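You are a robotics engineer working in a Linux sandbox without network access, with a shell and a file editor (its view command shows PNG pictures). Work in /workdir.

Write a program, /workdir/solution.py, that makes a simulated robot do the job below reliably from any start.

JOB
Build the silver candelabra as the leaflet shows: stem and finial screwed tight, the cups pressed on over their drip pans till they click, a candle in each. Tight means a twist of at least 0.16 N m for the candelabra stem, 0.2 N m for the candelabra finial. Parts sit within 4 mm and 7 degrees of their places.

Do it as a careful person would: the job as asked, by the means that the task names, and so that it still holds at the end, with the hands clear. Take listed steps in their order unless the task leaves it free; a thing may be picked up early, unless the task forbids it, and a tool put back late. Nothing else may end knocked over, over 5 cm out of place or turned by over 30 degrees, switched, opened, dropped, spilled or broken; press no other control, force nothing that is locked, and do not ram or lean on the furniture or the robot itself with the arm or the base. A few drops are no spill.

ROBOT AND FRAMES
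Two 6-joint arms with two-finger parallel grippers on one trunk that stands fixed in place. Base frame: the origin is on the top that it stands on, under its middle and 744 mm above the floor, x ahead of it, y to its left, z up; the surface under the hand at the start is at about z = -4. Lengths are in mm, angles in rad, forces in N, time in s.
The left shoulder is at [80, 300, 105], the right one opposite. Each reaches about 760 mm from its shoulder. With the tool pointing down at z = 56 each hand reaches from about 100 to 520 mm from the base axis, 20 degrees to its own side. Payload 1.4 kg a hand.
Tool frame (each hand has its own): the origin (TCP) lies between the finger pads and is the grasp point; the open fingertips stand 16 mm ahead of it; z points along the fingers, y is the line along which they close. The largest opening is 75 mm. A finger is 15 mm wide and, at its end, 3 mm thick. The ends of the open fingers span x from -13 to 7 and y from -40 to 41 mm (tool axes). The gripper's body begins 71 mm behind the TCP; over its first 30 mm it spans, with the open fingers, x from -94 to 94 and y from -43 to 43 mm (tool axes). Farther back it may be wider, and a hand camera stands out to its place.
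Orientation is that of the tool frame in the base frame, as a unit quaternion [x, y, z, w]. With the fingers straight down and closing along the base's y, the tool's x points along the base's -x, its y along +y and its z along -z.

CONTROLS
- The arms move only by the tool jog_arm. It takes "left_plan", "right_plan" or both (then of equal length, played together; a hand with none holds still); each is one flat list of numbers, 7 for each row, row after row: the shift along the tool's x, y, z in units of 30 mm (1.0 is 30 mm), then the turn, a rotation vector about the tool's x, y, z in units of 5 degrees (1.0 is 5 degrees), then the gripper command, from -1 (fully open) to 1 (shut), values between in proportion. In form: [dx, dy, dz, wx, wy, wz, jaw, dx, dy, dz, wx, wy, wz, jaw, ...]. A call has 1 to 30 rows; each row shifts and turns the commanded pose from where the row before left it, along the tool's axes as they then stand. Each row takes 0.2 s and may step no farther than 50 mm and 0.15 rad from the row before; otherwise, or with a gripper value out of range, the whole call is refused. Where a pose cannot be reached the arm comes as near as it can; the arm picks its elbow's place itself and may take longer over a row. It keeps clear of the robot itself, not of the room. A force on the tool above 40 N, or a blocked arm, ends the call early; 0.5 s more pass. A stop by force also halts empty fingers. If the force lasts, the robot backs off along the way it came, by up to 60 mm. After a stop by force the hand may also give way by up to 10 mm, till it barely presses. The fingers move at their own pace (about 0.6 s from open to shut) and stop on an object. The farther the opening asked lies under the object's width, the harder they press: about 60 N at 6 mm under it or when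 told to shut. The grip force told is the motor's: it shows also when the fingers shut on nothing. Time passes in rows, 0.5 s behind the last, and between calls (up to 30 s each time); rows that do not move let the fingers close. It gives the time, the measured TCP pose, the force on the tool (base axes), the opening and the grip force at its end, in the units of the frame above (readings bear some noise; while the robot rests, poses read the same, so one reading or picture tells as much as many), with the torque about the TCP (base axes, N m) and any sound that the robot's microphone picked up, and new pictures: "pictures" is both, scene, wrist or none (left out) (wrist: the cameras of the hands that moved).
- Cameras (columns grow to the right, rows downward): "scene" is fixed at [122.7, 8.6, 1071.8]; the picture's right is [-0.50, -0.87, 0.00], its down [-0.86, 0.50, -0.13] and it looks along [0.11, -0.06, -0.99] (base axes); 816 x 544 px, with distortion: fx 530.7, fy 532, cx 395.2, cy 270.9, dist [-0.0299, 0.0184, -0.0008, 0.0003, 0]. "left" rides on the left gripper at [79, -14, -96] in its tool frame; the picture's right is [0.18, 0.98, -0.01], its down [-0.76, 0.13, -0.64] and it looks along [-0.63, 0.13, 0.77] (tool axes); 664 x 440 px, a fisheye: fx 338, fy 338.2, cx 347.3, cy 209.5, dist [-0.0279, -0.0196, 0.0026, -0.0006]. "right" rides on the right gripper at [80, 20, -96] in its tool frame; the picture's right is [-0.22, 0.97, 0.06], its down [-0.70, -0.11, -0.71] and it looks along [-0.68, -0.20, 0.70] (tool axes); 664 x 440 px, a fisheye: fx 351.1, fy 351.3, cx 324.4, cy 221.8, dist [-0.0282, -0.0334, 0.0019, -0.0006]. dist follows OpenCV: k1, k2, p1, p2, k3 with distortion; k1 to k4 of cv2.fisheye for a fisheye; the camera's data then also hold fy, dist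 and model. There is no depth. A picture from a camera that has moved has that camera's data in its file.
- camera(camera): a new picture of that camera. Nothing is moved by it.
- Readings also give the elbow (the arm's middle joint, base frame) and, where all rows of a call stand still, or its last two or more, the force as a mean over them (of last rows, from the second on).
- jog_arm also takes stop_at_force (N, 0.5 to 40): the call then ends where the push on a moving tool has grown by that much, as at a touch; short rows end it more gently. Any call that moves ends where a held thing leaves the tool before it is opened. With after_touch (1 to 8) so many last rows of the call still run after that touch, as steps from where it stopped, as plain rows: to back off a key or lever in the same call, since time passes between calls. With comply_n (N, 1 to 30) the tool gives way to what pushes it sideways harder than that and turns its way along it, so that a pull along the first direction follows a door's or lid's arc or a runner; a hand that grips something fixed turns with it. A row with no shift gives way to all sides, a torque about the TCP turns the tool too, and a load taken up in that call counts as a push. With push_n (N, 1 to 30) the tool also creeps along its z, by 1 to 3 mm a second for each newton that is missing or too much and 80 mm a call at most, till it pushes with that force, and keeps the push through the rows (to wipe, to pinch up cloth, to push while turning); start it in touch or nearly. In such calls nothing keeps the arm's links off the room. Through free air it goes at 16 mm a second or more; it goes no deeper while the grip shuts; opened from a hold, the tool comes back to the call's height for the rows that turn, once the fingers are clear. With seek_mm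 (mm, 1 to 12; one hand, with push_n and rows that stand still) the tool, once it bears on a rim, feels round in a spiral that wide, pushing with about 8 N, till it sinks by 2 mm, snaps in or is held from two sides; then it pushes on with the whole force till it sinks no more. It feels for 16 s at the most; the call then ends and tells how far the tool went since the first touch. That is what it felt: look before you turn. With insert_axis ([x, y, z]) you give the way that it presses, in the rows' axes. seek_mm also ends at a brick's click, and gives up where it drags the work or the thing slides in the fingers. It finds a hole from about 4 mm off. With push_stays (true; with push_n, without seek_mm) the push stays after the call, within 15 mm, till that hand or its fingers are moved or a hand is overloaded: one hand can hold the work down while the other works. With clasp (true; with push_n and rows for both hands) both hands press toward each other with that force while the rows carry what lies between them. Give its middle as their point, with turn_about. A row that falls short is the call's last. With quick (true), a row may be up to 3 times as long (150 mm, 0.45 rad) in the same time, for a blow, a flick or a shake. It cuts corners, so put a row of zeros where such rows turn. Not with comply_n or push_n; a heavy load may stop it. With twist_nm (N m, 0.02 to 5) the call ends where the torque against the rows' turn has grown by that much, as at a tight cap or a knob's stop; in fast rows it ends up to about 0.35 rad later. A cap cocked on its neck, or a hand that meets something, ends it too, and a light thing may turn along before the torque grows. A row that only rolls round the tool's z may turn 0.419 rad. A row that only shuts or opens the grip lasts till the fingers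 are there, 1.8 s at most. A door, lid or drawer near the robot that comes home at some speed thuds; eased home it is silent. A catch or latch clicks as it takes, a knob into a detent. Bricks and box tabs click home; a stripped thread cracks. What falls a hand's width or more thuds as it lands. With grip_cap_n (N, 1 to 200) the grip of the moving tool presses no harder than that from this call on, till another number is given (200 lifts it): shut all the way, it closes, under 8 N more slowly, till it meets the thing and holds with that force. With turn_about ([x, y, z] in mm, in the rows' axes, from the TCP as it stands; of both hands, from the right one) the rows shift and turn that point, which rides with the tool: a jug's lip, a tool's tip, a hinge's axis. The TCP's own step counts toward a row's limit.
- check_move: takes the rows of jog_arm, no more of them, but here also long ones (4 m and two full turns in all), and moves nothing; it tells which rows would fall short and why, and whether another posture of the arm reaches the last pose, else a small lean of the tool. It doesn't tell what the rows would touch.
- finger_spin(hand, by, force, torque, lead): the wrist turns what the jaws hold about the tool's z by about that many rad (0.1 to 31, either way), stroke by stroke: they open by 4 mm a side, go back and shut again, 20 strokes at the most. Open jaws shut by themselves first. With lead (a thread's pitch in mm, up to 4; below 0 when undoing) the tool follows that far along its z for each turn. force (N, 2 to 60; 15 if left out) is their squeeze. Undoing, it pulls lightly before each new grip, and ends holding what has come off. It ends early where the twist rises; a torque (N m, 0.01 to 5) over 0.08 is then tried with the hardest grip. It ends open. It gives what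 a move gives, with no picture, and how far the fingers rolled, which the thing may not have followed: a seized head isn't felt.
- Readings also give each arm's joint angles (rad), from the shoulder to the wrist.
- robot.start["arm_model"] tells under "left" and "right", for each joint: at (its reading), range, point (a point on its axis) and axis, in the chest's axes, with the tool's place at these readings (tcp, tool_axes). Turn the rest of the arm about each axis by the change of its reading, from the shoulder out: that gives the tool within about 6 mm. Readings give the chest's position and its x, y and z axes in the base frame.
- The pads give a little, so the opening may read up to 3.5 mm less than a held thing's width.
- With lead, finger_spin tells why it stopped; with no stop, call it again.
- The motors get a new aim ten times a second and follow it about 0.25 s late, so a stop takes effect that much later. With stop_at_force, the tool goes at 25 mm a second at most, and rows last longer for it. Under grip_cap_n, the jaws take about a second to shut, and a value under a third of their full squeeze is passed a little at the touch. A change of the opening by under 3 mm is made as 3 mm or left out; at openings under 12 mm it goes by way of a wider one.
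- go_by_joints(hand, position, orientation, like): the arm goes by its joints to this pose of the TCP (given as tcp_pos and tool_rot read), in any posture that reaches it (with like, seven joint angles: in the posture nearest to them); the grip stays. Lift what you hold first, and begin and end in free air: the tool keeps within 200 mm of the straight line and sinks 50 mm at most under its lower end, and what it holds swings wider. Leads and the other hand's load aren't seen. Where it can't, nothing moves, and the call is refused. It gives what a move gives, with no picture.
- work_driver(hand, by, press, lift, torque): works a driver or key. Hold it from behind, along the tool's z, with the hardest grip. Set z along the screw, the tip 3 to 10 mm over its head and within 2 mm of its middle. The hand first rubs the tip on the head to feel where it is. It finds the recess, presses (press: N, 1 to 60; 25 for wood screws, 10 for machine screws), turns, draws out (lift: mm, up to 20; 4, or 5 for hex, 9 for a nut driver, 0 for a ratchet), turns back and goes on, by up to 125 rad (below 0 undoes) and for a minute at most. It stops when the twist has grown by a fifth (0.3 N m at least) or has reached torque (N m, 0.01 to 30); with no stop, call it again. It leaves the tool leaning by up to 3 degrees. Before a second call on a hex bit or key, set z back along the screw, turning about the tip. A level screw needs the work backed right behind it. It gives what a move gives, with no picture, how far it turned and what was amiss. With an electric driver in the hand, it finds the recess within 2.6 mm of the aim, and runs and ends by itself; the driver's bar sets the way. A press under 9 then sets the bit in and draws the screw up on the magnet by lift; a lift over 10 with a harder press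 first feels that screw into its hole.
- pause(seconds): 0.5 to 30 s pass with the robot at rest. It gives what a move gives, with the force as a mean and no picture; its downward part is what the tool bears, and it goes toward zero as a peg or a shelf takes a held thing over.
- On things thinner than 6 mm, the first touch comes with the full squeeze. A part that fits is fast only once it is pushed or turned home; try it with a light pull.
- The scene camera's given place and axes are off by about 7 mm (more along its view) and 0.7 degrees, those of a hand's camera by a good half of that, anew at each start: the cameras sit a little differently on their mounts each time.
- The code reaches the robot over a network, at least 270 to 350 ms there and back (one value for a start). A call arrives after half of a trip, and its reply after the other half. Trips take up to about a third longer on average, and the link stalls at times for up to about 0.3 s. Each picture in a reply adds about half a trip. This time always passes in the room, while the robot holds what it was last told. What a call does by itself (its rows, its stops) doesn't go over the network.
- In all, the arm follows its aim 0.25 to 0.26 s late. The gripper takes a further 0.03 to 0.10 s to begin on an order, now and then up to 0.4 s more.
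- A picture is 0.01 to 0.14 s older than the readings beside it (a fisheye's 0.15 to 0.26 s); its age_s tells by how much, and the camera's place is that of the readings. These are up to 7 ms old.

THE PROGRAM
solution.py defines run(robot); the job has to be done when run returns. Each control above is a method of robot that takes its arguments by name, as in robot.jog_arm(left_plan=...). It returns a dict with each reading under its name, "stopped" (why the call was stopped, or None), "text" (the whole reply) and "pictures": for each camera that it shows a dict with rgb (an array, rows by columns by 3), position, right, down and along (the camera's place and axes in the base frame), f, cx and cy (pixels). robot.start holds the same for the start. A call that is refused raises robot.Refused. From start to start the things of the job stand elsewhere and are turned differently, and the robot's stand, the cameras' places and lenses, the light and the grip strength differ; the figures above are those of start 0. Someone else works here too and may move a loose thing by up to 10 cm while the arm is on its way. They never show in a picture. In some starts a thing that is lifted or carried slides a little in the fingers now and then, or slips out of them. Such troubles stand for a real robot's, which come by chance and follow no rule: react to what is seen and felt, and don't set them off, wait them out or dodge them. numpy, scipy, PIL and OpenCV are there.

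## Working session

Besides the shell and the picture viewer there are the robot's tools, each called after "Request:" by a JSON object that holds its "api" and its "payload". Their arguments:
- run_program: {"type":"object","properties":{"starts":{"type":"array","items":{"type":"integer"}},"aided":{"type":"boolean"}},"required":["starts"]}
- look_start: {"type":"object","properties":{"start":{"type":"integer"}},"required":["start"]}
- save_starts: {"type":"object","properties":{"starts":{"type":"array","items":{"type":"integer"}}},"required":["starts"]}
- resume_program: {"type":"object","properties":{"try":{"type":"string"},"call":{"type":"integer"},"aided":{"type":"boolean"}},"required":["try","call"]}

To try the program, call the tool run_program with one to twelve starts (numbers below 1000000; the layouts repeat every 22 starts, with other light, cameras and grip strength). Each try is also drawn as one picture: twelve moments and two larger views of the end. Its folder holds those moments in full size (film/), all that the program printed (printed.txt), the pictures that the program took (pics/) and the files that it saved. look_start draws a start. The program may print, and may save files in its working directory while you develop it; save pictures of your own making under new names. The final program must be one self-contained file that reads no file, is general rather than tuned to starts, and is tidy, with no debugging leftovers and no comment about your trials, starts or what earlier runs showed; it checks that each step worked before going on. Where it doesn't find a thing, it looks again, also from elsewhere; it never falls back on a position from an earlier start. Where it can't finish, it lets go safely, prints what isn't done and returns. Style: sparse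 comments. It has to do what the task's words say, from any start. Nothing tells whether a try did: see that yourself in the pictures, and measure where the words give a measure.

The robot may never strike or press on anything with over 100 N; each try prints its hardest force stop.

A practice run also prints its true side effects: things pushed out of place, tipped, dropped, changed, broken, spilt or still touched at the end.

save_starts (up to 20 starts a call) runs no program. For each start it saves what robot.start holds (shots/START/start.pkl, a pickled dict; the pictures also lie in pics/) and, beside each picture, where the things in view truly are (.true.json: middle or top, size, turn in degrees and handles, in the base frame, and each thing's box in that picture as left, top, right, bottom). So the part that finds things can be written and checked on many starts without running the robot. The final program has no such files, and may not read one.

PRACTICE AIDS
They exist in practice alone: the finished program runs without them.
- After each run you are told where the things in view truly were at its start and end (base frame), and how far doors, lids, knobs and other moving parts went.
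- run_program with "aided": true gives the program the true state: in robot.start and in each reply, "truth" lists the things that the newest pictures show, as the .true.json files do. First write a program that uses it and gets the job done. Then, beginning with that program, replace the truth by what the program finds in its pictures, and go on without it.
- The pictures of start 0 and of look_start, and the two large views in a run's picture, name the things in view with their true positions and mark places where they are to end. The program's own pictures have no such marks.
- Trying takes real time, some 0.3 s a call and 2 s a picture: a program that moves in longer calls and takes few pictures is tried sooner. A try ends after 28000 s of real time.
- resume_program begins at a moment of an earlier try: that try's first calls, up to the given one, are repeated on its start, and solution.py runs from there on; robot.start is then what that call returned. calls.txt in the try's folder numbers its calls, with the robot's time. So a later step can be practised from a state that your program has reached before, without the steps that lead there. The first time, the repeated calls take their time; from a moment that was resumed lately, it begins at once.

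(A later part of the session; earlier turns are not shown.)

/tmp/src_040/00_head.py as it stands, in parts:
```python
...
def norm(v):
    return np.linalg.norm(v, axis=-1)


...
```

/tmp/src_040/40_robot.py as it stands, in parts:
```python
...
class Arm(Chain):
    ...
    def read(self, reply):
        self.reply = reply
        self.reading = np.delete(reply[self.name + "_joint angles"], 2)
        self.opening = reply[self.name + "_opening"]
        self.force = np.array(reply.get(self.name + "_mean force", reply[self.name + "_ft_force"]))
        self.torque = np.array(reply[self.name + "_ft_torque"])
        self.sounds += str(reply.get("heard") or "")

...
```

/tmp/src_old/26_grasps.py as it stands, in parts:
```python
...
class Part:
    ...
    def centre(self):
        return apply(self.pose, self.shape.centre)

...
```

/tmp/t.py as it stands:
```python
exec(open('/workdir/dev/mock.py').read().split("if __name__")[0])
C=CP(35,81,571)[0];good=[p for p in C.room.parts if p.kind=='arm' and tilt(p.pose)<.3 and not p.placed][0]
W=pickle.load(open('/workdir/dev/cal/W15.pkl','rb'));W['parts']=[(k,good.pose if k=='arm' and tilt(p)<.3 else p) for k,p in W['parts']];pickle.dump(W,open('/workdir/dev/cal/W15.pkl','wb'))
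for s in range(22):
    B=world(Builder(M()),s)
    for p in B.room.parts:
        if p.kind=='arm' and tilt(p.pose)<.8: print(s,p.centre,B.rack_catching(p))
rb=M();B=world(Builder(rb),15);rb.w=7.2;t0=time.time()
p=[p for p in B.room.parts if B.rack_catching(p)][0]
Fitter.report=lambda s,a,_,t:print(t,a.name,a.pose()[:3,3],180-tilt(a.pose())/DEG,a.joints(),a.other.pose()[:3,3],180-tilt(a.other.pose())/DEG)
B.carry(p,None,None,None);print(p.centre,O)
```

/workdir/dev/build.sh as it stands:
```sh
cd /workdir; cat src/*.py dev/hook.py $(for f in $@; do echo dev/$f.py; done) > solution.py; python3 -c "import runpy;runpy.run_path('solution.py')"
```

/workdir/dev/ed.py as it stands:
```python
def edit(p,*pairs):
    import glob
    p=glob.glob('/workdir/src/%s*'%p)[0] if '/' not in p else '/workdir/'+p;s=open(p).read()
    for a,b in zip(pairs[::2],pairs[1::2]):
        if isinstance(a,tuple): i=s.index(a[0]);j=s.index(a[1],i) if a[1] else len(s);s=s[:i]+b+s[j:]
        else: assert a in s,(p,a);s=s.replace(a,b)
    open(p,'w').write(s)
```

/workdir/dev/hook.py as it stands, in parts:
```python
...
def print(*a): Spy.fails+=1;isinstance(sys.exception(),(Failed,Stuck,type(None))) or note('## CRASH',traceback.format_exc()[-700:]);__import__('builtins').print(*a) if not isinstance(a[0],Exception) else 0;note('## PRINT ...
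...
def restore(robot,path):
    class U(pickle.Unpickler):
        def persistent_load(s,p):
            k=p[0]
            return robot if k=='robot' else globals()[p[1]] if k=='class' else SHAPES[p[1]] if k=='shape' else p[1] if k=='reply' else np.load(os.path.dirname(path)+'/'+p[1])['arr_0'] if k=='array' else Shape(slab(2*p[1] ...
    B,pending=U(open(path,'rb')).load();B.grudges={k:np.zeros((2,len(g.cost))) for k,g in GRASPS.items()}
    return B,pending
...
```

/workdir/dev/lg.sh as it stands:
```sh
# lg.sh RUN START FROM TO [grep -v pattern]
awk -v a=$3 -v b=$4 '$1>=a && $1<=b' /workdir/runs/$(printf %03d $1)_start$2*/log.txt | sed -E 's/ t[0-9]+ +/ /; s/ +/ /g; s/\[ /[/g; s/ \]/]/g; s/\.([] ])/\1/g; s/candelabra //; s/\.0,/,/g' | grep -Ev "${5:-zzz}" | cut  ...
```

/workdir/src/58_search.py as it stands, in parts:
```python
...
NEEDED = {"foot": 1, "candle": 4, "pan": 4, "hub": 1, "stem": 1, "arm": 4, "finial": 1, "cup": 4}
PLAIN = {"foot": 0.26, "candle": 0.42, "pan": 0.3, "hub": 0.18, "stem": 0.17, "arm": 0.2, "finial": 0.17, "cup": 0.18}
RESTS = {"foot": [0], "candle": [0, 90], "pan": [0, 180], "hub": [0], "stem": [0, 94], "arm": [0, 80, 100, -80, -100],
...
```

```bash
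cd /workdir; export OMP_NUM_THREADS=1; sed -i 's/B.carry(p,None,None,None)/B.set_down(B.pry(p,B.rack_catching(p)))/; s/^for s in range(22)/for s in ()/' /tmp/t.py; python3 /tmp/t.py | cut -c1-200; cat > /tmp/u.py <<'E'
exec(open('/workdir/dev/lib.py').read())
import re
for d in sorted(glob.glob('/workdir/runs/03[79]*')+glob.glob('/workdir/runs/040*')):
    fs=sorted(glob.glob(d+'/s[0-9]*.pkl'))
    try: B,_=restore(None,fs[0])
    except Exception as e: print(e);continue
    C=[p for p in B.room.parts if p.kind=='candle']
    f=[m for m in re.findall(r'can\[ *(-?\d+) +(-?\d+)\](\S+)',open(d+'/log.txt').read()) if min(norm(p.centre[:2]-[int(m[0]),int(m[1])]) for p in C)>15]
    print(d[-12:],np.array([p.merit for p in C]),sorted(set(f),key=lambda m:m[2])[-3:])
E
python3 /tmp/u.py | tr -d "'"
```

```text
haul 16.000009212989912 2.9999990787010087 left [418.28 203.17  64.01] 5.841714697649309 [0.24 0.47 1.48 1.1  1.6  0.32] [416.87  86.41  13.61] 17.702783159591746
haul 22.0907312507774 2.999998157060721 left [418.83 203.21  70.08] 5.841714702374929 [0.24 0.47 1.45 1.12 1.6  0.32] [416.87  86.41  13.61] 17.702783159591746
haul 16.000017198945976 2.9999982801054026 left [430.68 204.22  80.78] 5.841719144904488 [0.23 0.51 1.35 1.19 1.6  0.31] [416.87  86.41  13.61] 17.702783159591746
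haul 26.90726510381174 2.999996579138971 left [438.76 204.91  88.08] 5.84171913884262 [0.22 0.54 1.27 1.23 1.6  0.31] [416.87  86.41  13.61] 17.702783159591746
haul 16.00001952737649 2.999998047262351 left [453.27 206.14  94.7 ] 5.841724100811831 [0.21 0.61 1.14 1.3  1.6  0.3 ] [416.87  86.41  13.61] 17.702783159591746
haul 24.166111321595807 2.9999961098216854 left [460.68 206.77  98.08] 5.84172408975715 [0.21 0.64 1.07 1.33 1.59 0.29] [416.87  86.41  13.61] 17.702783159591746
haul 16.000011999686397 2.9999988000313604 left [466.6  207.28 112.93] 5.841727071349453 [0.2  0.69 0.94 1.42 1.59 0.29] [416.87  86.41  13.61] 17.702783159591746
haul 31.99366011600591 3.0006339883994086 left [472.51 207.78 127.78] 6.01379193089673 [0.2  0.74 0.78 1.52 1.59 0.28] [416.87  86.41  13.61] 17.702783159591746
[ 112.81 -103.47    3.36] ['T90']
037_start114 [1.31 1.22 1.19 1.16] []
037_start115 [1.25 1.25 1.24 1.15] []
037_start116 [1.41 1.37 1.37 1.29] []
037_start117 [1.39 1.36 1.28 1.26] []
037_start118 [1.45 1.33 1.3  1.29] []
037_start119 [1.56 1.48 1.41 1.38] []
037_start120 [1.47 1.43 1.42 1.1 ] []
037_start121 [1.34 1.33 1.31 1.3 ] []
037_start130 [1.53 1.44 1.44 1.42] []
039_start134 [1.53 1.38 1.36 1.24] []
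039_start136 [1.31 1.23 1.17 1.15] []
039_start139 [1.48 1.32 1.3  1.27] []
039_start141 [1.62 1.57 1.56 1.54] []
039_start144 [1.43 1.39 1.37 1.32] []
039_start145 [1.42 1.4  1.33 1.26] []
039_start149 [1.51 1.49 1.49 1.44] []
039_start152 [1.49 1.46 1.44 1.38] []
039_start153 [1.56 1.56 1.55 1.36] []
040_start158 [1.46 1.46 1.45 1.42] []
040_start161 [1.66 1.57 1.47 1.46] []
040_start163 [1.35 1.34 1.28 1.24] []
040_start165 [1.28 1.14 1.12] [(244, -434, 1.0), (243, -434, 1.0), (244, -436, 1.1)]
040_start166 [1.46 1.44 1.41 1.34] []
040_start168 [1.51 1.48 1.44 1.39] []
040_start172 [1.39 1.37 1.36 1.25] []
040_start174 [1.5  1.47 1.45 1.39] []
040_start175 [1.56 1.54 1.43 1.38] []
```

```bash
cd /workdir; export OMP_NUM_THREADS=1; python3 - <<'E'
exec(open('/workdir/dev/ed.py').read())
edit('58','"candle": 0.42','"candle": 0.38')
edit('70','< 0.95:','< 0.88:')
E
sh dev/build.sh xt && echo ok
```

```text
ok
```

Request:
{"api": "run_program", "payload": {"starts": [125,147,169,191,42,64,196,218,23,45], "aided": true}}

```text
start 125: the program ran to its end; ended at 226 s after 103 calls; force stops 0; side effects: none; picture: runs/041_start125/film.png
truly, at the start (base frame, mm): candelabra foot middle [368.0, -191.0, 16.0], turned 140.0 degrees; candelabra hub middle [402.0, -33.0, 7.0], turned 164.0 degrees; candelabra arm middle [235.0, 160.0, 12.0], turned -179.0 degrees; drip pan middle [252.0, -373.0, 14.0], turned -154.0 degrees; red candle middle [261.0, -524.0, 47.0], turned 39.0 degrees; candelabra arm middle [212.0, 21.0, 8.0], turned 107.0 degrees; drip pan middle [331.0, -368.0, 14.0], turned -71.0 degrees; red candle middle [341.0, -520.0, 47.0], turned -55.0 degrees; candelabra arm middle [439.0, 167.0, 11.0], turned -166.0 degrees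; drip pan middle [411.0, -363.0, 14.0], turned 77.0 degrees; red candle middle [421.0, -515.0, 47.0], turned 122.0 degrees; candelabra arm middle [435.0, 207.0, 32.0], turned 6.0 degrees; drip pan middle [491.0, -358.0, 14.0], turned -155.0 degrees; red candle middle [496.0, -482.0, 47.0], turned 102.0 degrees; candelabra stem middle [88.0, 89.0, 7.0], turned -174.0 degrees; candelabra finial middle [561.0, 121.0, 6.0], turned 57.0 degrees
truly, at the end (base frame, mm): candelabra foot middle [368.0, -191.0, 16.0], turned 140.0 degrees; candelabra hub middle [402.0, -33.0, 7.0], turned 164.0 degrees; candelabra arm middle [235.0, 160.0, 12.0], turned -179.0 degrees; drip pan middle [252.0, -373.0, 14.0], turned -154.0 degrees; red candle middle [261.0, -524.0, 47.0], turned 39.0 degrees; drip pan middle [331.0, -368.0, 14.0], turned -71.0 degrees; red candle middle [341.0, -520.0, 47.0], turned -55.0 degrees; candelabra arm middle [439.0, 167.0, 11.0], turned -166.0 degrees; drip pan middle [411.0, -363.0, 14.0], turned 77.0 degrees; red candle middle [421.0, -515.0, 47.0], turned 122.0 degrees; candelabra arm middle [435.0, 207.0, 32.0], turned 6.0 degrees; drip pan middle [491.0, -358.0, 14.0], turned -155.0 degrees; red candle middle [496.0, -482.0, 47.0], turned 102.0 degrees; candelabra stem middle [88.0, 89.0, 7.0], turned -174.0 degrees; candelabra finial middle [561.0, 121.0, 6.0], turned 57.0 degrees; candle cup middle [590.0, -441.0, 6.0], turned 40.0 degrees

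start 147: the program ran to its end; ended at 601 s after 258 calls; force stops 0; side effects: candelabra board a is still touched; candelabra arm is still touched; picture: runs/041_start147/film.png
truly, at the start (base frame, mm): candelabra foot middle [368.0, -191.0, 16.0], turned 140.0 degrees; candelabra hub middle [402.0, -33.0, 7.0], turned 164.0 degrees; candelabra arm middle [235.0, 160.0, 12.0], turned -179.0 degrees; drip pan middle [252.0, -373.0, 14.0], turned -154.0 degrees; red candle middle [261.0, -524.0, 47.0], turned 39.0 degrees; candelabra arm middle [212.0, 21.0, 8.0], turned 107.0 degrees; drip pan middle [331.0, -368.0, 14.0], turned -71.0 degrees; red candle middle [341.0, -520.0, 47.0], turned -55.0 degrees; candelabra arm middle [439.0, 167.0, 11.0], turned -166.0 degrees; drip pan middle [411.0, -363.0, 14.0], turned 77.0 degrees; red candle middle [421.0, -515.0, 47.0], turned 122.0 degrees; candelabra arm middle [435.0, 207.0, 32.0], turned 6.0 degrees; drip pan middle [491.0, -358.0, 14.0], turned -155.0 degrees; red candle middle [496.0, -482.0, 47.0], turned 102.0 degrees; candelabra stem middle [88.0, 89.0, 7.0], turned -174.0 degrees; candelabra finial middle [561.0, 121.0, 6.0], turned 57.0 degrees
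truly, at the end (base frame, mm): candelabra foot middle [367.0, -193.0, 16.0], turned 140.0 degrees; candelabra arm middle [207.0, 22.0, 34.0], turned 112.0 degrees; drip pan middle [252.0, -373.0, 14.0], turned -154.0 degrees; red candle middle [261.0, -524.0, 47.0], turned 39.0 degrees; candelabra arm middle [94.0, -19.0, 11.0], turned 12.0 degrees; drip pan middle [331.0, -368.0, 14.0], turned -71.0 degrees; red candle middle [341.0, -520.0, 47.0], turned -55.0 degrees; candelabra arm middle [250.0, -183.0, 34.0], turned 110.0 degrees; drip pan middle [411.0, -363.0, 14.0], turned 77.0 degrees; red candle middle [421.0, -515.0, 47.0], turned 122.0 degrees; candelabra arm middle [104.0, -104.0, 13.0], turned -77.0 degrees; drip pan middle [491.0, -358.0, 14.0], turned -155.0 degrees; red candle middle [496.0, -482.0, 47.0], turned 102.0 degrees; candelabra stem middle [63.0, 95.0, 7.0], turned 167.0 degrees; candelabra finial middle [587.0, 114.0, 6.0], turned 50.0 degrees; candle cup middle [590.0, -441.0, 6.0], turned 40.0 degrees

start 169: the program ran to its end; ended at 563 s after 252 calls; force stops 0; side effects: none; picture: runs/041_start169/film.png
truly, at the start (base frame, mm): candelabra foot middle [368.0, -191.0, 16.0], turned 140.0 degrees; candelabra hub middle [402.0, -33.0, 7.0], turned 164.0 degrees; candelabra arm middle [235.0, 160.0, 12.0], turned -179.0 degrees; drip pan middle [252.0, -373.0, 14.0], turned -154.0 degrees; red candle middle [261.0, -524.0, 47.0], turned 39.0 degrees; candelabra arm middle [212.0, 21.0, 8.0], turned 107.0 degrees; drip pan middle [331.0, -368.0, 14.0], turned -71.0 degrees; red candle middle [341.0, -520.0, 47.0], turned -55.0 degrees; candelabra arm middle [439.0, 167.0, 11.0], turned -166.0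 degrees; drip pan middle [411.0, -363.0, 14.0], turned 77.0 degrees; red candle middle [421.0, -515.0, 47.0], turned 122.0 degrees; candelabra arm middle [435.0, 207.0, 32.0], turned 6.0 degrees; drip pan middle [491.0, -358.0, 14.0], turned -155.0 degrees; red candle middle [496.0, -482.0, 47.0], turned 102.0 degrees; candelabra stem middle [88.0, 89.0, 7.0], turned -174.0 degrees; candelabra finial middle [561.0, 121.0, 6.0], turned 57.0 degrees
truly, at the end (base frame, mm): candelabra foot middle [449.0, -172.0, 16.0], turned 140.0 degrees; candelabra arm middle [209.0, -16.0, 20.0], turned 111.0 degrees; drip pan middle [252.0, -373.0, 14.0], turned -154.0 degrees; red candle middle [261.0, -524.0, 47.0], turned 39.0 degrees; candelabra arm middle [71.0, -36.0, 9.0], turned 43.0 degrees; drip pan middle [331.0, -368.0, 14.0], turned -71.0 degrees; red candle middle [341.0, -520.0, 47.0], turned -55.0 degrees; candelabra arm middle [265.0, -212.0, 35.0], turned 119.0 degrees; drip pan middle [411.0, -363.0, 14.0], turned 77.0 degrees; red candle middle [421.0, -515.0, 47.0], turned 122.0 degrees; candelabra arm middle [308.0, -201.0, 64.0], turned -69.0 degrees; drip pan middle [491.0, -358.0, 14.0], turned -155.0 degrees; red candle middle [496.0, -482.0, 47.0], turned 102.0 degrees; candelabra stem middle [88.0, 89.0, 7.0], turned -174.0 degrees; candelabra finial middle [586.0, 66.0, 6.0], turned -66.0 degrees; candle cup middle [590.0, -441.0, 6.0], turned 40.0 degrees

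start 191: the program ran to its end; ended at 659 s after 289 calls; force stops 0; side effects: none; picture: runs/041_start191/film.png
truly, at the start (base frame, mm): candelabra foot middle [368.0, -191.0, 16.0], turned 140.0 degrees; candelabra hub middle [402.0, -33.0, 7.0], turned 164.0 degrees; candelabra arm middle [235.0, 160.0, 12.0], turned -179.0 degrees; drip pan middle [252.0, -373.0, 14.0], turned -154.0 degrees; red candle middle [261.0, -524.0, 47.0], turned 39.0 degrees; candelabra arm middle [212.0, 21.0, 8.0], turned 107.0 degrees; drip pan middle [331.0, -368.0, 14.0], turned -71.0 degrees; red candle middle [341.0, -520.0, 47.0], turned -55.0 degrees; candelabra arm middle [439.0, 167.0, 11.0], turned -166.0 degrees; drip pan middle [411.0, -363.0, 14.0], turned 77.0 degrees; red candle middle [421.0, -515.0, 47.0], turned 122.0 degrees; candelabra arm middle [435.0, 207.0, 32.0], turned 6.0 degrees; drip pan middle [491.0, -358.0, 14.0], turned -155.0 degrees; red candle middle [496.0, -482.0, 47.0], turned 102.0 degrees; candelabra stem middle [88.0, 89.0, 7.0], turned -174.0 degrees; candelabra finial middle [561.0, 121.0, 6.0], turned 57.0 degrees
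truly, at the end (base frame, mm): candelabra foot middle [351.0, -232.0, 16.0], turned 145.0 degrees; candelabra hub middle [247.0, -194.0, 3.0], turned -41.0 degrees; candelabra arm middle [114.0, -37.0, 26.0], turned -138.0 degrees; drip pan middle [252.0, -373.0, 14.0], turned -154.0 degrees; red candle middle [261.0, -524.0, 47.0], turned 39.0 degrees; candelabra arm middle [16.0, -145.0, 1.0], turned 65.0 degrees; drip pan middle [331.0, -368.0, 14.0], turned -71.0 degrees; red candle middle [341.0, -520.0, 47.0], turned -55.0 degrees; candelabra arm middle [300.0, -3.0, 15.0], turned -158.0 degrees; drip pan middle [411.0, -363.0, 14.0], turned 77.0 degrees; red candle middle [421.0, -515.0, 47.0], turned 122.0 degrees; candelabra arm middle [297.0, 44.0, 43.0], turned 4.0 degrees; drip pan middle [491.0, -358.0, 14.0], turned -155.0 degrees; red candle middle [496.0, -482.0, 47.0], turned 102.0 degrees; candelabra stem middle [58.0, 90.0, 10.0], turned 180.0 degrees; candelabra finial middle [587.0, 65.0, 6.0], turned -75.0 degrees

start 42: the program ran to its end; ended at 317 s after 128 calls; force stops 0; side effects: none; picture: runs/041_start42/film.png
truly, at the start (base frame, mm): candelabra foot middle [259.0, -392.0, 15.0], turned -93.0 degrees; candelabra hub middle [163.0, -239.0, 2.0], turned 27.0 degrees; candelabra arm middle [554.0, -644.0, 11.0], turned -166.0 degrees; drip pan middle [497.0, -143.0, 13.0], turned 104.0 degrees; red candle middle [461.0, 5.0, 46.0], turned 109.0 degrees; candelabra arm middle [548.0, -276.0, 0.0], turned 102.0 degrees; drip pan middle [419.0, -162.0, 13.0], turned 75.0 degrees; red candle middle [383.0, -14.0, 46.0], turned 59.0 degrees; candelabra arm middle [569.0, -35.0, 0.0], turned 90.0 degrees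; drip pan middle [342.0, -181.0, 13.0], turned -36.0 degrees; red candle middle [306.0, -33.0, 46.0], turned 63.0 degrees; candelabra arm middle [675.0, -641.0, 7.0], turned -15.0 degrees; drip pan middle [264.0, -200.0, 13.0], turned -78.0 degrees; red candle middle [228.0, -52.0, 46.0], turned 64.0 degrees; candelabra stem middle [490.0, -343.0, 5.0], turned 161.0 degrees; candelabra finial middle [332.0, -507.0, 5.0], turned -153.0 degrees
truly, at the end (base frame, mm): candelabra foot middle [259.0, -392.0, 15.0], turned -93.0 degrees; candelabra hub middle [401.0, -299.0, 2.0], turned -90.0 degrees; candelabra arm middle [554.0, -644.0, 11.0], turned -166.0 degrees; drip pan middle [497.0, -143.0, 13.0], turned 104.0 degrees; red candle middle [461.0, 5.0, 46.0], turned 109.0 degrees; candelabra arm middle [548.0, -276.0, 0.0], turned 102.0 degrees; drip pan middle [419.0, -162.0, 13.0], turned 75.0 degrees; red candle middle [383.0, -14.0, 46.0], turned 59.0 degrees; candelabra arm middle [569.0, -35.0, 0.0], turned 90.0 degrees; drip pan middle [342.0, -181.0, 13.0], turned -36.0 degrees; red candle middle [306.0, -33.0, 46.0], turned 63.0 degrees; candelabra arm middle [675.0, -641.0, 7.0], turned -15.0 degrees; drip pan middle [264.0, -200.0, 13.0], turned -78.0 degrees; red candle middle [228.0, -52.0, 46.0], turned 64.0 degrees; candelabra stem middle [490.0, -343.0, 5.0], turned 161.0 degrees; candelabra finial middle [332.0, -507.0, 5.0], turned -153.0 degrees

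start 64: the program ran to its end; ended at 489 s after 202 calls; force stops 0; side effects: none; picture: runs/041_start64/film.png
truly, at the start (base frame, mm): candelabra foot middle [259.0, -392.0, 15.0], turned -93.0 degrees; candelabra hub middle [163.0, -239.0, 2.0], turned 27.0 degrees; candelabra arm middle [554.0, -644.0, 11.0], turned -166.0 degrees; drip pan middle [497.0, -143.0, 13.0], turned 104.0 degrees; red candle middle [461.0, 5.0, 46.0], turned 109.0 degrees; candelabra arm middle [548.0, -276.0, 0.0], turned 102.0 degrees; drip pan middle [419.0, -162.0, 13.0], turned 75.0 degrees; red candle middle [383.0, -14.0, 46.0], turned 59.0 degrees; candelabra arm middle [569.0, -35.0, 0.0], turned 90.0 degrees; drip pan middle [342.0, -181.0, 13.0], turned -36.0 degrees; red candle middle [306.0, -33.0, 46.0], turned 63.0 degrees; candelabra arm middle [675.0, -641.0, 7.0], turned -15.0 degrees; drip pan middle [264.0, -200.0, 13.0], turned -78.0 degrees; red candle middle [228.0, -52.0, 46.0], turned 64.0 degrees; candelabra stem middle [490.0, -343.0, 5.0], turned 161.0 degrees; candelabra finial middle [332.0, -507.0, 5.0], turned -153.0 degrees
truly, at the end (base frame, mm): candelabra foot middle [259.0, -392.0, 15.0], turned -93.0 degrees; candelabra hub middle [163.0, -239.0, 2.0], turned 27.0 degrees; candelabra arm middle [554.0, -644.0, 11.0], turned -166.0 degrees; drip pan middle [497.0, -143.0, 13.0], turned 104.0 degrees; red candle middle [461.0, 5.0, 46.0], turned 109.0 degrees; candelabra arm middle [548.0, -276.0, 0.0], turned 102.0 degrees; drip pan middle [419.0, -162.0, 13.0], turned 75.0 degrees; red candle middle [383.0, -14.0, 46.0], turned 59.0 degrees; candelabra arm middle [569.0, -35.0, 0.0], turned 90.0 degrees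; drip pan middle [342.0, -181.0, 13.0], turned -36.0 degrees; red candle middle [306.0, -33.0, 46.0], turned 63.0 degrees; candelabra arm middle [200.0, -622.0, 0.0], turned 91.0 degrees; drip pan middle [264.0, -200.0, 13.0], turned -78.0 degrees; red candle middle [228.0, -52.0, 46.0], turned 64.0 degrees; candelabra stem middle [490.0, -343.0, 5.0], turned 161.0 degrees; candelabra finial middle [332.0, -507.0, 5.0], turned -153.0 degrees

start 196: the program ran to its end; ended at 448 s after 189 calls; force stops 0; side effects: none; picture: runs/041_start196/film.png
truly, at the start (base frame, mm): candelabra foot middle [259.0, -392.0, 15.0], turned -93.0 degrees; candelabra hub middle [163.0, -239.0, 2.0], turned 27.0 degrees; candelabra arm middle [554.0, -644.0, 11.0], turned -166.0 degrees; drip pan middle [497.0, -143.0, 13.0], turned 104.0 degrees; red candle middle [461.0, 5.0, 46.0], turned 109.0 degrees; candelabra arm middle [548.0, -276.0, 0.0], turned 102.0 degrees; drip pan middle [419.0, -162.0, 13.0], turned 75.0 degrees; red candle middle [383.0, -14.0, 46.0], turned 59.0 degrees; candelabra arm middle [569.0, -35.0, 0.0], turned 90.0 degrees; drip pan middle [342.0, -181.0, 13.0], turned -36.0 degrees; red candle middle [306.0, -33.0, 46.0], turned 63.0 degrees; candelabra arm middle [675.0, -641.0, 7.0], turned -15.0 degrees; drip pan middle [264.0, -200.0, 13.0], turned -78.0 degrees; red candle middle [228.0, -52.0, 46.0], turned 64.0 degrees; candelabra stem middle [490.0, -343.0, 5.0], turned 161.0 degrees; candelabra finial middle [332.0, -507.0, 5.0], turned -153.0 degrees
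truly, at the end (base frame, mm): candelabra foot middle [259.0, -392.0, 15.0], turned -93.0 degrees; candelabra hub middle [163.0, -239.0, 2.0], turned 27.0 degrees; candelabra arm middle [554.0, -644.0, 11.0], turned -165.0 degrees; drip pan middle [497.0, -143.0, 13.0], turned 104.0 degrees; red candle middle [461.0, 5.0, 46.0], turned 109.0 degrees; candelabra arm middle [548.0, -276.0, 0.0], turned 102.0 degrees; drip pan middle [419.0, -162.0, 13.0], turned 75.0 degrees; red candle middle [383.0, -14.0, 46.0], turned 59.0 degrees; candelabra arm middle [569.0, -35.0, 0.0], turned 90.0 degrees; drip pan middle [342.0, -181.0, 13.0], turned -36.0 degrees; red candle middle [306.0, -33.0, 46.0], turned 63.0 degrees; candelabra arm middle [148.0, -581.0, 0.0], turned 64.0 degrees; drip pan middle [264.0, -200.0, 13.0], turned -78.0 degrees; red candle middle [228.0, -52.0, 46.0], turned 64.0 degrees; candelabra stem middle [490.0, -343.0, 5.0], turned 161.0 degrees; candelabra finial middle [332.0, -507.0, 5.0], turned -153.0 degrees

start 218: the program ran to its end; ended at 340 s after 139 calls; force stops 0; side effects: none; picture: runs/041_start218/film.png
truly, at the start (base frame, mm): candelabra foot middle [259.0, -392.0, 15.0], turned -93.0 degrees; candelabra hub middle [163.0, -239.0, 2.0], turned 27.0 degrees; candelabra arm middle [554.0, -644.0, 11.0], turned -166.0 degrees; drip pan middle [497.0, -143.0, 13.0], turned 104.0 degrees; red candle middle [461.0, 5.0, 46.0], turned 109.0 degrees; candelabra arm middle [548.0, -276.0, 0.0], turned 102.0 degrees; drip pan middle [419.0, -162.0, 13.0], turned 75.0 degrees; red candle middle [383.0, -14.0, 46.0], turned 59.0 degrees; candelabra arm middle [569.0, -35.0, 0.0], turned 90.0 degrees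; drip pan middle [342.0, -181.0, 13.0], turned -36.0 degrees; red candle middle [306.0, -33.0, 46.0], turned 63.0 degrees; candelabra arm middle [675.0, -641.0, 7.0], turned -15.0 degrees; drip pan middle [264.0, -200.0, 13.0], turned -78.0 degrees; red candle middle [228.0, -52.0, 46.0], turned 64.0 degrees; candelabra stem middle [490.0, -343.0, 5.0], turned 161.0 degrees; candelabra finial middle [332.0, -507.0, 5.0], turned -153.0 degrees
truly, at the end (base frame, mm): candelabra foot middle [259.0, -392.0, 15.0], turned -93.0 degrees; candelabra hub middle [403.0, -300.0, 2.0], turned -91.0 degrees; candelabra arm middle [554.0, -644.0, 11.0], turned -166.0 degrees; drip pan middle [497.0, -143.0, 13.0], turned 104.0 degrees; red candle middle [461.0, 5.0, 46.0], turned 109.0 degrees; candelabra arm middle [548.0, -276.0, 0.0], turned 102.0 degrees; drip pan middle [419.0, -162.0, 13.0], turned 75.0 degrees; red candle middle [383.0, -14.0, 46.0], turned 59.0 degrees; candelabra arm middle [569.0, -35.0, 0.0], turned 90.0 degrees; drip pan middle [342.0, -181.0, 13.0], turned -36.0 degrees; red candle middle [306.0, -33.0, 46.0], turned 63.0 degrees; candelabra arm middle [675.0, -641.0, 7.0], turned -15.0 degrees; drip pan middle [264.0, -200.0, 13.0], turned -78.0 degrees; red candle middle [228.0, -52.0, 46.0], turned 64.0 degrees; candelabra stem middle [490.0, -343.0, 5.0], turned 161.0 degrees; candelabra finial middle [332.0, -507.0, 5.0], turned -153.0 degrees

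start 23: the program ran to its end; ended at 1062 s after 431 calls; force stops 0; side effects: none; picture: runs/041_start23/film.png
truly, at the start (base frame, mm): candelabra foot middle [430.0, -404.0, 15.0], turned -61.0 degrees; candelabra hub middle [616.0, -614.0, 11.0], turned -8.0 degrees; candelabra arm middle [167.0, -298.0, 1.0], turned 135.0 degrees; drip pan middle [453.0, -174.0, 13.0], turned 56.0 degrees; red candle middle [402.0, -31.0, 47.0], turned -160.0 degrees; candelabra arm middle [201.0, -391.0, 0.0], turned -67.0 degrees; drip pan middle [378.0, -201.0, 13.0], turned 142.0 degrees; red candle middle [327.0, -58.0, 47.0], turned -40.0 degrees; candelabra arm middle [459.0, -272.0, 0.0], turned 179.0 degrees; drip pan middle [303.0, -228.0, 13.0], turned 178.0 degrees; red candle middle [252.0, -85.0, 47.0], turned 148.0 degrees; candelabra arm middle [675.0, -751.0, 3.0], turned 45.0 degrees; drip pan middle [227.0, -255.0, 13.0], turned -36.0 degrees; red candle middle [176.0, -112.0, 47.0], turned -74.0 degrees; candelabra stem middle [547.0, -389.0, 6.0], turned 162.0 degrees; candelabra finial middle [493.0, -240.0, 5.0], turned -119.0 degrees
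truly, at the end (base frame, mm): candelabra foot middle [430.0, -404.0, 15.0], turned -61.0 degrees; candelabra hub middle [600.0, -618.0, 11.0], turned 11.0 degrees; candelabra arm middle [167.0, -298.0, 1.0], turned 135.0 degrees; drip pan middle [453.0, -174.0, 13.0], turned 56.0 degrees; red candle middle [402.0, -31.0, 47.0], turned -160.0 degrees; candelabra arm middle [201.0, -391.0, 0.0], turned -67.0 degrees; drip pan middle [378.0, -201.0, 13.0], turned 142.0 degrees; red candle middle [327.0, -58.0, 47.0], turned -40.0 degrees; candelabra arm middle [459.0, -272.0, 0.0], turned 179.0 degrees; drip pan middle [303.0, -228.0, 13.0], turned 178.0 degrees; red candle middle [252.0, -85.0, 47.0], turned 148.0 degrees; candelabra arm middle [675.0, -751.0, 3.0], turned 45.0 degrees; drip pan middle [227.0, -255.0, 13.0], turned -36.0 degrees; red candle middle [176.0, -112.0, 47.0], turned -74.0 degrees; candelabra stem middle [547.0, -389.0, 6.0], turned 162.0 degrees; candelabra finial middle [493.0, -240.0, 5.0], turned -119.0 degrees

start 45: the program ran to its end; ended at 576 s after 215 calls; force stops 0; side effects: none; picture: runs/041_start45/film.png
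truly, at the start (base frame, mm): candelabra foot middle [430.0, -404.0, 15.0], turned -61.0 degrees; candelabra hub middle [616.0, -614.0, 11.0], turned -8.0 degrees; candelabra arm middle [167.0, -298.0, 1.0], turned 135.0 degrees; drip pan middle [453.0, -174.0, 13.0], turned 56.0 degrees; red candle middle [402.0, -31.0, 47.0], turned -160.0 degrees; candelabra arm middle [201.0, -391.0, 0.0], turned -67.0 degrees; drip pan middle [378.0, -201.0, 13.0], turned 142.0 degrees; red candle middle [327.0, -58.0, 47.0], turned -40.0 degrees; candelabra arm middle [459.0, -272.0, 0.0], turned 179.0 degrees; drip pan middle [303.0, -228.0, 13.0], turned 178.0 degrees; red candle middle [252.0, -85.0, 47.0], turned 148.0 degrees; candelabra arm middle [675.0, -751.0, 3.0], turned 45.0 degrees; drip pan middle [227.0, -255.0, 13.0], turned -36.0 degrees; red candle middle [176.0, -112.0, 47.0], turned -74.0 degrees; candelabra stem middle [547.0, -389.0, 6.0], turned 162.0 degrees; candelabra finial middle [493.0, -240.0, 5.0], turned -119.0 degrees
truly, at the end (base frame, mm): candelabra foot middle [430.0, -404.0, 15.0], turned -61.0 degrees; candelabra hub middle [616.0, -614.0, 11.0], turned -8.0 degrees; candelabra arm middle [167.0, -298.0, 1.0], turned 135.0 degrees; drip pan middle [453.0, -174.0, 13.0], turned 56.0 degrees; red candle middle [402.0, -31.0, 47.0], turned -160.0 degrees; candelabra arm middle [201.0, -391.0, 0.0], turned -67.0 degrees; drip pan middle [378.0, -201.0, 13.0], turned 142.0 degrees; red candle middle [327.0, -58.0, 47.0], turned -40.0 degrees; candelabra arm middle [459.0, -272.0, 0.0], turned 179.0 degrees; drip pan middle [303.0, -228.0, 13.0], turned 178.0 degrees; red candle middle [252.0, -85.0, 47.0], turned 148.0 degrees;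 candelabra arm middle [675.0, -751.0, 3.0], turned 45.0 degrees; drip pan middle [227.0, -255.0, 13.0], turned -36.0 degrees; red candle middle [176.0, -112.0, 47.0], turned -74.0 degrees; candelabra stem middle [547.0, -389.0, 6.0], turned 162.0 degrees; candelabra finial middle [493.0, -240.0, 5.0], turned -119.0 degrees
Stopped, as no hand can move the cup. Not done: 4 candle, 4 pan, 1 hub, 1 stem, 4 arm, 1 finial, 4 cup.
```

```bash
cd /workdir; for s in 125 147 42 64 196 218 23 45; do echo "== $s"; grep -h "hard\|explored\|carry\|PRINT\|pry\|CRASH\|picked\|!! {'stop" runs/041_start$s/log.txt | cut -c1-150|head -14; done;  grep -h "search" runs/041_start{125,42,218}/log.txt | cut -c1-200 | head
```

```text
== 125
103 t226 # explored {} table -5.3
103 t226    hard
== 147
103 t227 # explored {} table -5.2
103 t227    hard arm[442. 205.  35.]2
112 t275    hard arm[443. 205.  34.]2
112 t275 # carry arm [443. 205.  34.] r 2530 2.5 0.9 table [ 151. -201.    2.] lean 71
112 t275 # pry
190 t439 !! {'stopped': 'stopped in row 6 (left hand): the arm was blocked; the commanded pose is now the measured one', 'stopped in row 6 (left hand)
190 t439 ## PRINT the left arm stopped: stopped in row 6 (left hand): the arm was blocked; the commanded pose is now the measured one build mr set_asi
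197 t458 !! {'stopped': 'stopped in row 5 (left hand): the arm was blocked; the commanded pose is now the measured one', 'stopped in row 5 (left hand)
197 t458 ## PRINT the left arm stopped: stopped in row 5 (left hand): the arm was blocked; the commanded pose is now the measured one build recover se
204 t476 !! {'stopped': 'stopped in row 5 (left hand): the arm was blocked; the commanded pose is now the measured one', 'stopped in row 5 (left hand)
204 t476 ## PRINT the left arm stopped: stopped in row 5 (left hand): the arm was blocked; the commanded pose is now the measured one build recover se
210 t492 !! {'stopped': 'stopped in row 30 (left hand): the arm was blocked; the commanded pose is now the measured one', 'stopped in row 30 (left han
210 t492 ## PRINT the left arm stopped: stopped in row 30 (left hand): the arm was blocked; the commanded pose is now the measured one build recover s
217 t511 !! {'stopped': 'stopped in row 5 (left hand): the arm was blocked; the commanded pose is now the measured one', 'stopped in row 5 (left hand)
== 42
103 t233 # explored {} table -4.2
103 t233    hard hub[ 152. -238.    6.]4
112 t282    hard hub[ 152. -238.    7.]4
112 t282 # carry hub [ 152. -238.    7.] r 135 3.8 0.1 table [ 391. -299.   -4.] lean 18
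119 t298    picked 14.6
128 t317    hard
== 64
115 t285 # explored {} table -4.5
115 t285    hard arm[ 616. -639.   18.]4
124 t307 ## PRINT the arm is gone build mr examine
133 t326    hard arm[ 665. -639.   10.]13
143 t352    hard arm[ 665. -640.   11.]5
143 t352 # carry arm [ 665. -640.   11.] r 2190 5.0 6.4 table [ 169. -599.    3.] lean 80
154 t378 ## PRINT the arm is gone build mr set_aside carry pick take_hold
164 t403    hard arm[ 677. -644.    9.]4
173 t425    hard arm[ 676. -642.    9.]4
173 t425 # carry arm [ 676. -642.    9.] r 2751 4.2 2.2 table [ 169. -599.    3.] lean 60
184 t451    picked 8.8
202 t489    hard
== 196
103 t220 # explored {} table -3.8
103 t220    hard arm[ 623. -642.   16.]4
112 t274 ## PRINT the arm is gone build mr examine
121 t294    hard arm[ 664. -642.    8.]9
130 t316    hard arm[ 663. -639.   11.]10
130 t316 # carry arm [ 663. -639.   11.] r 2190 10.6 6.4 table [ 167. -601.    3.] lean 80
139 t337 ## PRINT the arm is gone build mr set_aside carry pick take_hold
149 t357    hard arm[ 677. -639.   10.]4
160 t386    hard arm[ 677. -640.    9.]4
160 t386 # carry arm [ 677. -640.    9.] r 2751 4.1 2.2 table [ 167. -601.    3.] lean 60
171 t411    picked 9.0
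189 t448    hard
== 218
109 t267 # explored {} table -4.4
109 t267    hard hub[ 152. -238.    6.]4
122 t305    hard hub[ 152. -238.    7.]4
122 t305 # carry hub [ 152. -238.    7.] r 135 3.6 0.1 table [ 391. -299.   -4.] lean 18
130 t322    picked 14.4
139 t339    hard
== 23
201 t505 # explored {'arm': 1} table -4.2
201 t505    hard cup[ 729. -591.    8.]47
212 t534    hard cup[ 727. -592.    9.]28
212 t534 # carry cup [ 727. -592.    9.] r 98 27.6 0.0 table [ 292. -522.    5.] lean 54
223 t557 ## PRINT the cup is gone build mr set_aside carry pick take_hold
== 45
202 t537 # explored {'arm': 1} table -3.7
202 t537    hard cup[ 729. -591.    9.]inf
213 t570    hard cup[ 731. -589.    9.]inf
213 t570 # carry cup [ 731. -589.    9.] l 0 inf 0.0 table [141. -29.  -4.] lean 20
213 t570 ## PRINT Stopped, as no hand can move the cup. Not done: 4 candle, 4 pan, 1 hub, 1 stem, 4 arm, 1 finial, 4 cup.
103 t226    search | arm[454 182]1.1 arm[453 185]0.9
103 t233    search | ste[ 266 -794]0.8 fin[ 266 -787]0.8
103 t222    search | fin[ 272 -814]0.8 fin[ 495 -481]0.8 fin[ 266 -788]0.8
109 t267    search arm[ 537 -274]1.5 |
```

```bash
cd /workdir; for s in 169 191; do echo "== $s"; grep -h -A26 -m1 "# pry" runs/041_start$s/log.txt | sed -E 's/([0-9]\.[0-9])[0-9]+/\1/g; s/lag \[[^]]*\]//' | cut -c1-125; done
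```

```text
== 169
112 t275 # pry
115 t283    take_hold l arm 0.3 [-0.1 -1.1  1. ] [0.7 0.4 0.2]
122 t302 l haul 0.8 4.5 [415.2 203.1  50.1]  F [ -5.3   0.  -18.2] [ 0  7 -8] o 8.0
123 t304 l haul 3.8 5.8 [415.5 202.3  53. ]  F [ -4.8  -0.3 -18.5] [-7 24 -3] o 8.0
123 t304 r  [367.4  57.6  10.2]  F [ 0.4 -1.8 29.6] [ 0 12 -1] o 13.2
124 t305    T candelabra arm [434.0, 207.0, 36.0] yaw 6.0 tilt 2 d [-8.   1.8  0.9]
125 t308 l haul 5.0 7.2 [415.7 202.2  54.2]  F [ -4.4  -1.  -19.3] [ 6 16  0] o 8.0
126 t310 l haul 7.5 8.6 [416.  202.5  56.8]  F [ -4.4  -1.3 -20. ] [11 18  2] o 8.0
126 t310 r  [367.4  57.6  10.2]  F [ 0.4 -1.8 29.6] [ 0 12 -1] o 13.2
127 t311    T candelabra arm [434.0, 206.0, 39.0] yaw 6.0 tilt 3 d [-8.   0.8  3.9]
128 t313 l haul 8.5 9.9 [415.8 202.4  57.8]  F [ -3.4  -0.9 -19.8] [ 5 19  4] o 8.0
129 t315 l haul 10.5 11.1 [416.2 201.7  59.8]  F [ -3.6  -1.  -20.3] [ 8 19  7] o 8.0
129 t315 r  [367.4  57.6  10.2]  F [ 0.4 -1.8 29.6] [ 0 12 -1] o 13.2
130 t316    T candelabra arm [434.0, 206.0, 42.0] yaw 6.0 tilt 3 d [-8.   0.8  6.9]
131 t318 l haul 11.5 12.1 [416.7 201.1  60.7]  F [ -3.2  -1.2 -20.4] [13 20 12] o 8.0
132 t320 l haul 13.8 13.0 [416.8 200.8  63. ]  F [ -4.6  -1.9 -20.8] [17 16  8] o 8.0
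132 t320 r  [367.4  57.6  10.2]  F [ 0.4 -1.8 29.6] [ 0 12 -1] o 13.2
133 t321    T candelabra arm [434.0, 205.0, 44.0] yaw 6.0 tilt 4 d [-8.  -0.2  8.9]
134 t322 l haul 14.5 13.7 [417.3 200.6  63.7]  F [ -1.   -1.3 -18.9] [ 2 23 14] o 8.0
135 t324 l haul 14.5 14.5 [417.3 200.6  63.7]  F [ -2.1  -1.5 -19.4] [ 2 23 12] o 8.0
135 t324 r  [367.4  57.6  10.2]  F [ 0.4 -1.8 29.6] [ 0 12 -1] o 13.2
136 t325    T candelabra arm [434.0, 205.0, 44.0] yaw 6.0 tilt 4 d [-8.  -0.2  8.9]
137 t327 l haul 14.8 15.2 [417.6 200.6  63.9]  F [ -1.7  -1.1 -19.2] [-1 20 10] o 8.0
138 t329 l haul 15.7 15.8 [417.2 200.6  64.9]  F [ -3.1  -2.2 -21.6] [16 18 11] o 8.0
138 t329 r  [367.4  57.6  10.2]  F [ 0.4 -1.8 29.6] [ 0 12 -1] o 13.2
139 t330    T candelabra arm [434.0, 205.0, 46.0] yaw 6.0 tilt 4 d [-8.  -0.2 10.9]
140 t332 l haul 16.5 16.4 [417.8 200.4  65.6]  F [ -2.2  -1.9 -20.7] [13 20  8] o 8.0
== 191
112 t274 # pry
115 t280    take_hold l arm 0.3 [ 2.  -1.2  1.9] [-0.3  0.6  1.3]
120 t289 ## PRINT the arm is gone build mr set_aside carry pry take_hold
120 t289 # recover
134 t324    peek [456.3 181.1   9.9] [123, 129, 134]
134 t324    search arm[442 205]1.5 | arm[479 183]0.8
134 t324    hard arm[442. 205.  34.]2
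134 t324 # examine arm [442.5 204.9  34.4] 1.5
143 t346    peek [442.5 204.9  34.4] [137, 140, 143]
143 t346    hard arm[442. 205.  35.]2
143 t346 # carry arm [442. 205.  35.] r 2530 2.5 0.9 table [ 151. -197.    2.] lean 71
143 t346 # pry
146 t352    take_hold l arm 0.3 [-1.  -0.4  0.5] [-1.   0.5 -0.3]
152 t370 l haul 1.5 4.4 [415.8 202.7  48.8]  F [ -4.8  -1.2 -18. ] [ 4 31 10] o 7.8
153 t373 l haul 2.2 5.9 [415.8 202.3  49.6]  F [ -3.2  -0.7 -17.7] [-1 35  7] o 7.8
153 t373 r  [409.7  73.5  14.8]  F [ 1.7  0.5 26.6] [-11 -12  -2] o 13.3
154 t374    T candelabra arm [434.0, 207.0, 33.0] yaw 6.0 tilt 3 d [-8.5  1.9 -1.7]
155 t376 l haul 4.2 7.3 [415.  202.3  51.6]  F [ -4.4  -2.7 -19.3] [18 18  6] o 7.8
156 t378 l haul 5.7 8.8 [416.  201.9  53.1]  F [ -3.5  -2.1 -19.3] [14 25  3] o 7.8
156 t378 r  [409.7  73.5  14.8]  F [ 1.7  0.5 26.6] [-11 -12  -2] o 13.3
157 t379    T candelabra arm [434.0, 207.0, 37.0] yaw 6.0 tilt 3 d [-8.5  1.9  2.3]
158 t381 l haul 7.7 10.2 [416.  201.5  55.1]  F [ -4.4  -2.5 -20.1] [18 20  8] o 7.8
159 t383 l haul 9.3 11.4 [416.1 201.9  56.7]  F [ -3.2  -2.9 -20.2] [22 21  7] o 7.8
159 t383 r  [409.7  73.5  14.8]  F [ 1.7  0.5 26.6] [-11 -12  -2] o 13.3
160 t384    T candelabra arm [434.0, 206.0, 40.0] yaw 6.0 tilt 3 d [-8.5  0.9  5.3]
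161 t386 l haul 10.3 12.6 [417.  201.7  57.5]  F [ -0.2  -1.8 -18.3] [ 4 39 15] o 7.8
162 t388 l haul 10.3 13.8 [417.  201.7  57.5]  F [  0.1  -2.2 -18.2] [ 0 37 16] o 7.8
```

```bash
cd /workdir; for s in 147 169 191; do echo "== $s"; grep -h "T cand\|pry\|PRINT\|  hold\|put_down" runs/041_start$s/log.txt | sed -E 's/\.0//g; s/T candelabra arm//; s/ d \[.*//; s/ +/ /g' | cut -c1-70 | paste -sd'|' | cut -c1-1700; grep -m1 " r  \[" runs/041_start$s/log.txt | cut -c1-50; done; grep "haul" runs/041_start147/log.txt | sed -E 's/([0-9]\.[0-9])[0-9]+/\1/g; s/lag \[[^]]*\]//' | awk 'NR%4==0' | cut -c1-110
```

```text
== 147
112 t275 # pry|124 t308 [434, 207, 35] yaw 6 tilt 3|127 t314 [434, 206, 39] yaw 6 tilt 3|130 t319 [434, 206, 41] yaw 6 tilt 3|133 t324 [435, 205, 44] yaw 6 tilt 4|136 t328 [435, 205, 44] yaw 6 tilt 4|139 t333 [435, 205, 45] yaw 6 tilt 4|142 t338 [435, 208, 33] yaw 6 tilt 5|145 t344 [435, 208, 33] yaw 6 tilt 5|148 t350 [436, 208, 33] yaw 6 tilt 6|151 t356 [446, 211, 36] yaw 3 tilt 6|154 t361 [461, 215, 40] yaw -1 tilt 6|157 t367 [462, 215, 40] yaw -1 tilt 7|160 t372 [463, 215, 40] yaw -1 tilt 7|163 t377 [475, 217, 42] yaw -4 tilt 8|166 t383 [485, 219, 43] yaw -6 tilt 8|169 t389 [485, 219, 43] yaw -6 tilt 8|172 t394 [485, 218, 44] yaw -6 tilt 9|175 t400 [485, 218, 48] yaw -6 tilt 10|178 t405 [483, 177, 32] yaw -178 tilt 98|185 t421 hold l arm 0.41 [1.6 3.3 1.2] [-11.7 -15.4 9.9]|188 t429 hold l arm 0.37 [1.2 1.3 2. ] [ 1. -18.6 2.7]|190 t439 ## PRINT the left arm stopped: stopped in row 6 (left hand): |195 t448 hold l arm 0.24 [0.2 0. 1.2] [-0.3 -2.1 -1. ]|197 t458 ## PRINT the left arm stopped: stopped in row 5 (left hand): |202 t466 hold l arm 0.32 [-0.4 -0. 0.3] [ 0. -0.5 1. ]|204 t476 ## PRINT the left arm stopped: stopped in row 5 (left hand): |209 t484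 hold l arm 0.38 [-3.1 -0.8 -4.2] [ 1.1 -1.1 -3.3]|210 t492 ## PRINT the left arm stopped: stopped in row 30 (left hand):|215 t501 hold l arm 0.36 [1.2 0.9 4. ] [-3.3 7.4 4.1]|217 t511 ## PRINT the left arm stopped: stopped in row 5 (left hand): |222 t519 hold l arm 0.35 [ 2. -0.2 -0.4] [-1.4 0.3 0.2]|223 t527 ## PRINT the left arm stopped: stopped in row 30 (left hand):|228 t535 hold l arm 0.36 [-0.5 -0.1 0.1] [ 0.8 -3.5 0.9]
123 t307 r  [462.3  78.2   8.4] lag [ 0.1 10.3  6.
== 169
112 t275 # pry|124 t305 [434, 207, 36] yaw 6 tilt 2|127 t311 [434, 206, 39] yaw 6 tilt 3|130 t316 [434, 206, 42] yaw 6 tilt 3|133 t321 [434, 205, 44] yaw 6 tilt 4|136 t325 [434, 205, 44] yaw 6 tilt 4|139 t330 [434, 205, 46] yaw 6 tilt 4|142 t335 [435, 208, 33] yaw 6 tilt 5|145 t340 [435, 208, 33] yaw 6 tilt 5|148 t346 [435, 208, 33] yaw 6 tilt 5|151 t351 [436, 208, 33] yaw 6 tilt 6|154 t357 [437, 208, 35] yaw 6 tilt 6|157 t362 [452, 203, 48] yaw 3 tilt 7|160 t367 [455, 202, 51] yaw 3 tilt 8|163 t373 [456, 206, 34] yaw 2 tilt 8|166 t379 [456, 206, 34] yaw 2 tilt 9|169 t385 [457, 206, 34] yaw 2 tilt 9|172 t390 [458, 206, 34] yaw 2 tilt 10|175 t396 [481, 202, 36] yaw -2 tilt 11|178 t402 [481, 203, 35] yaw -2 tilt 12|181 t407 [481, 203, 35] yaw -2 tilt 12|184 t413 [484, 201, 39] yaw -2 tilt 21|187 t418 [484, 200, 48] yaw -3 tilt 21|190 t423 [484, 198, 54] yaw -3 tilt 21|193 t428 [485, 198, 55] yaw -3 tilt 21|196 t433 [485, 198, 56] yaw -3 tilt 21|203 t447 hold l arm 0.37 [ 6. 0.1 -3. ] [-5.4 3.7 2.8]|209 t462 hold l arm 0.34 [-1.8 1.3 1.2] [ 3.6 7.7 -7.8]|211 t472 ## PRINT the left arm stopped: stopped in row 8 (left hand): |215 t482 ## PRINT the arm is gone build recover set_down put_down reac
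123 t304 r  [367.4  57.6  10.2] lag [ 0.4 10.   6.
== 191
112 t274 # pry|120 t289 ## PRINT the arm is gone build mr set_aside carry pry take_ho|143 t346 # pry|154 t374 [434, 207, 33] yaw 6 tilt 3|157 t379 [434, 207, 37] yaw 6 tilt 3|160 t384 [434, 206, 40] yaw 6 tilt 3|163 t389 [434, 206, 40] yaw 6 tilt 3|166 t394 [434, 206, 42] yaw 6 tilt 4|169 t399 [435, 206, 44] yaw 6 tilt 4|172 t404 [435, 208, 33] yaw 6 tilt 5|175 t409 [435, 208, 33] yaw 6 tilt 5|178 t415 [435, 208, 33] yaw 6 tilt 5|181 t420 [436, 208, 33] yaw 6 tilt 6|184 t425 [438, 208, 34] yaw 5 tilt 6|187 t431 [466, 207, 50] yaw 0 tilt 7|190 t437 [467, 210, 41] yaw 0 tilt 7|193 t442 [467, 210, 41] yaw 0 tilt 8|196 t448 [468, 210, 41] yaw 0 tilt 8|199 t453 [469, 210, 41] yaw 0 tilt 9|202 t458 [490, 211, 42] yaw -4 tilt 9|205 t464 [491, 211, 42] yaw -5 tilt 10|208 t470 [491, 211, 42] yaw -5 tilt 10|211 t475 [491, 211, 43] yaw -5 tilt 11|214 t481 [491, 210, 48] yaw -4 tilt 12|217 t486 [487, 169, 27] yaw -175 tilt 100|220 t491 [487, 169, 30] yaw -175 tilt 99|226 t504 hold l arm 0.34 [ 8.7 -0.1 -10.7] [-8.4 -1.5 -0.3]|228 t512 ## PRINT the arm is gone build mr set_aside carry set_down pu|276 t625 ## PRINT the arm is gone build mr examine
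153 t373 r  [409.7  73.5  14.8] lag [ 0.4  9.8  4.
125 t310 l haul 6.0 8.7 [415.4 202.8  53.7]  F [ -5.   -1.4 -20.2] [16 19  6] o 7.8
131 t321 l haul 12.0 13.6 [415.5 201.3  59.7]  F [ -2.4  -1.6 -20.4] [10 33 12] o 7.8
137 t330 l haul 15.6 16.4 [416.4 200.6  63.2]  F [ -2.9  -1.7 -21.8] [19 29 20] o 7.8
143 t341 l haul -6.2 8.4 [418.6 204.7  51.6]  F [ -5.6   0.6 -12.5] [-12  25 -15] o 7.8
149 t352 l haul -2.2 14.4 [423.5 205.1  52.1]  F [ -8.7   1.5 -16.7] [-19  32 -27] o 7.8
155 t364 l haul -2.6 6.4 [446.1 213.5  60.2]  F [-4.2 -0.3 -7.9] [-22  30 -50] o 7.8
161 t374 l haul 1.0 12.4 [449.8 213.1  61.2]  F [-12.7   0.2 -10.6] [-25  31 -49] o 7.8
167 t386 l haul 0.1 6.1 [470.3 219.3  63.7]  F [ -3.9   0.5 -10.9] [-31  19 -64] o 8.2
173 t397 l haul 4.5 12.1 [471.8 219.1  67.9]  F [ -7.3  -0.1 -17.6] [-29  14 -61] o 7.8
179 t407 l haul 26.8 15.9 [480.3 214.4  88.7]  F [-12.8  -0.8 -20.1] [ -8  29 -41] o 7.8
```

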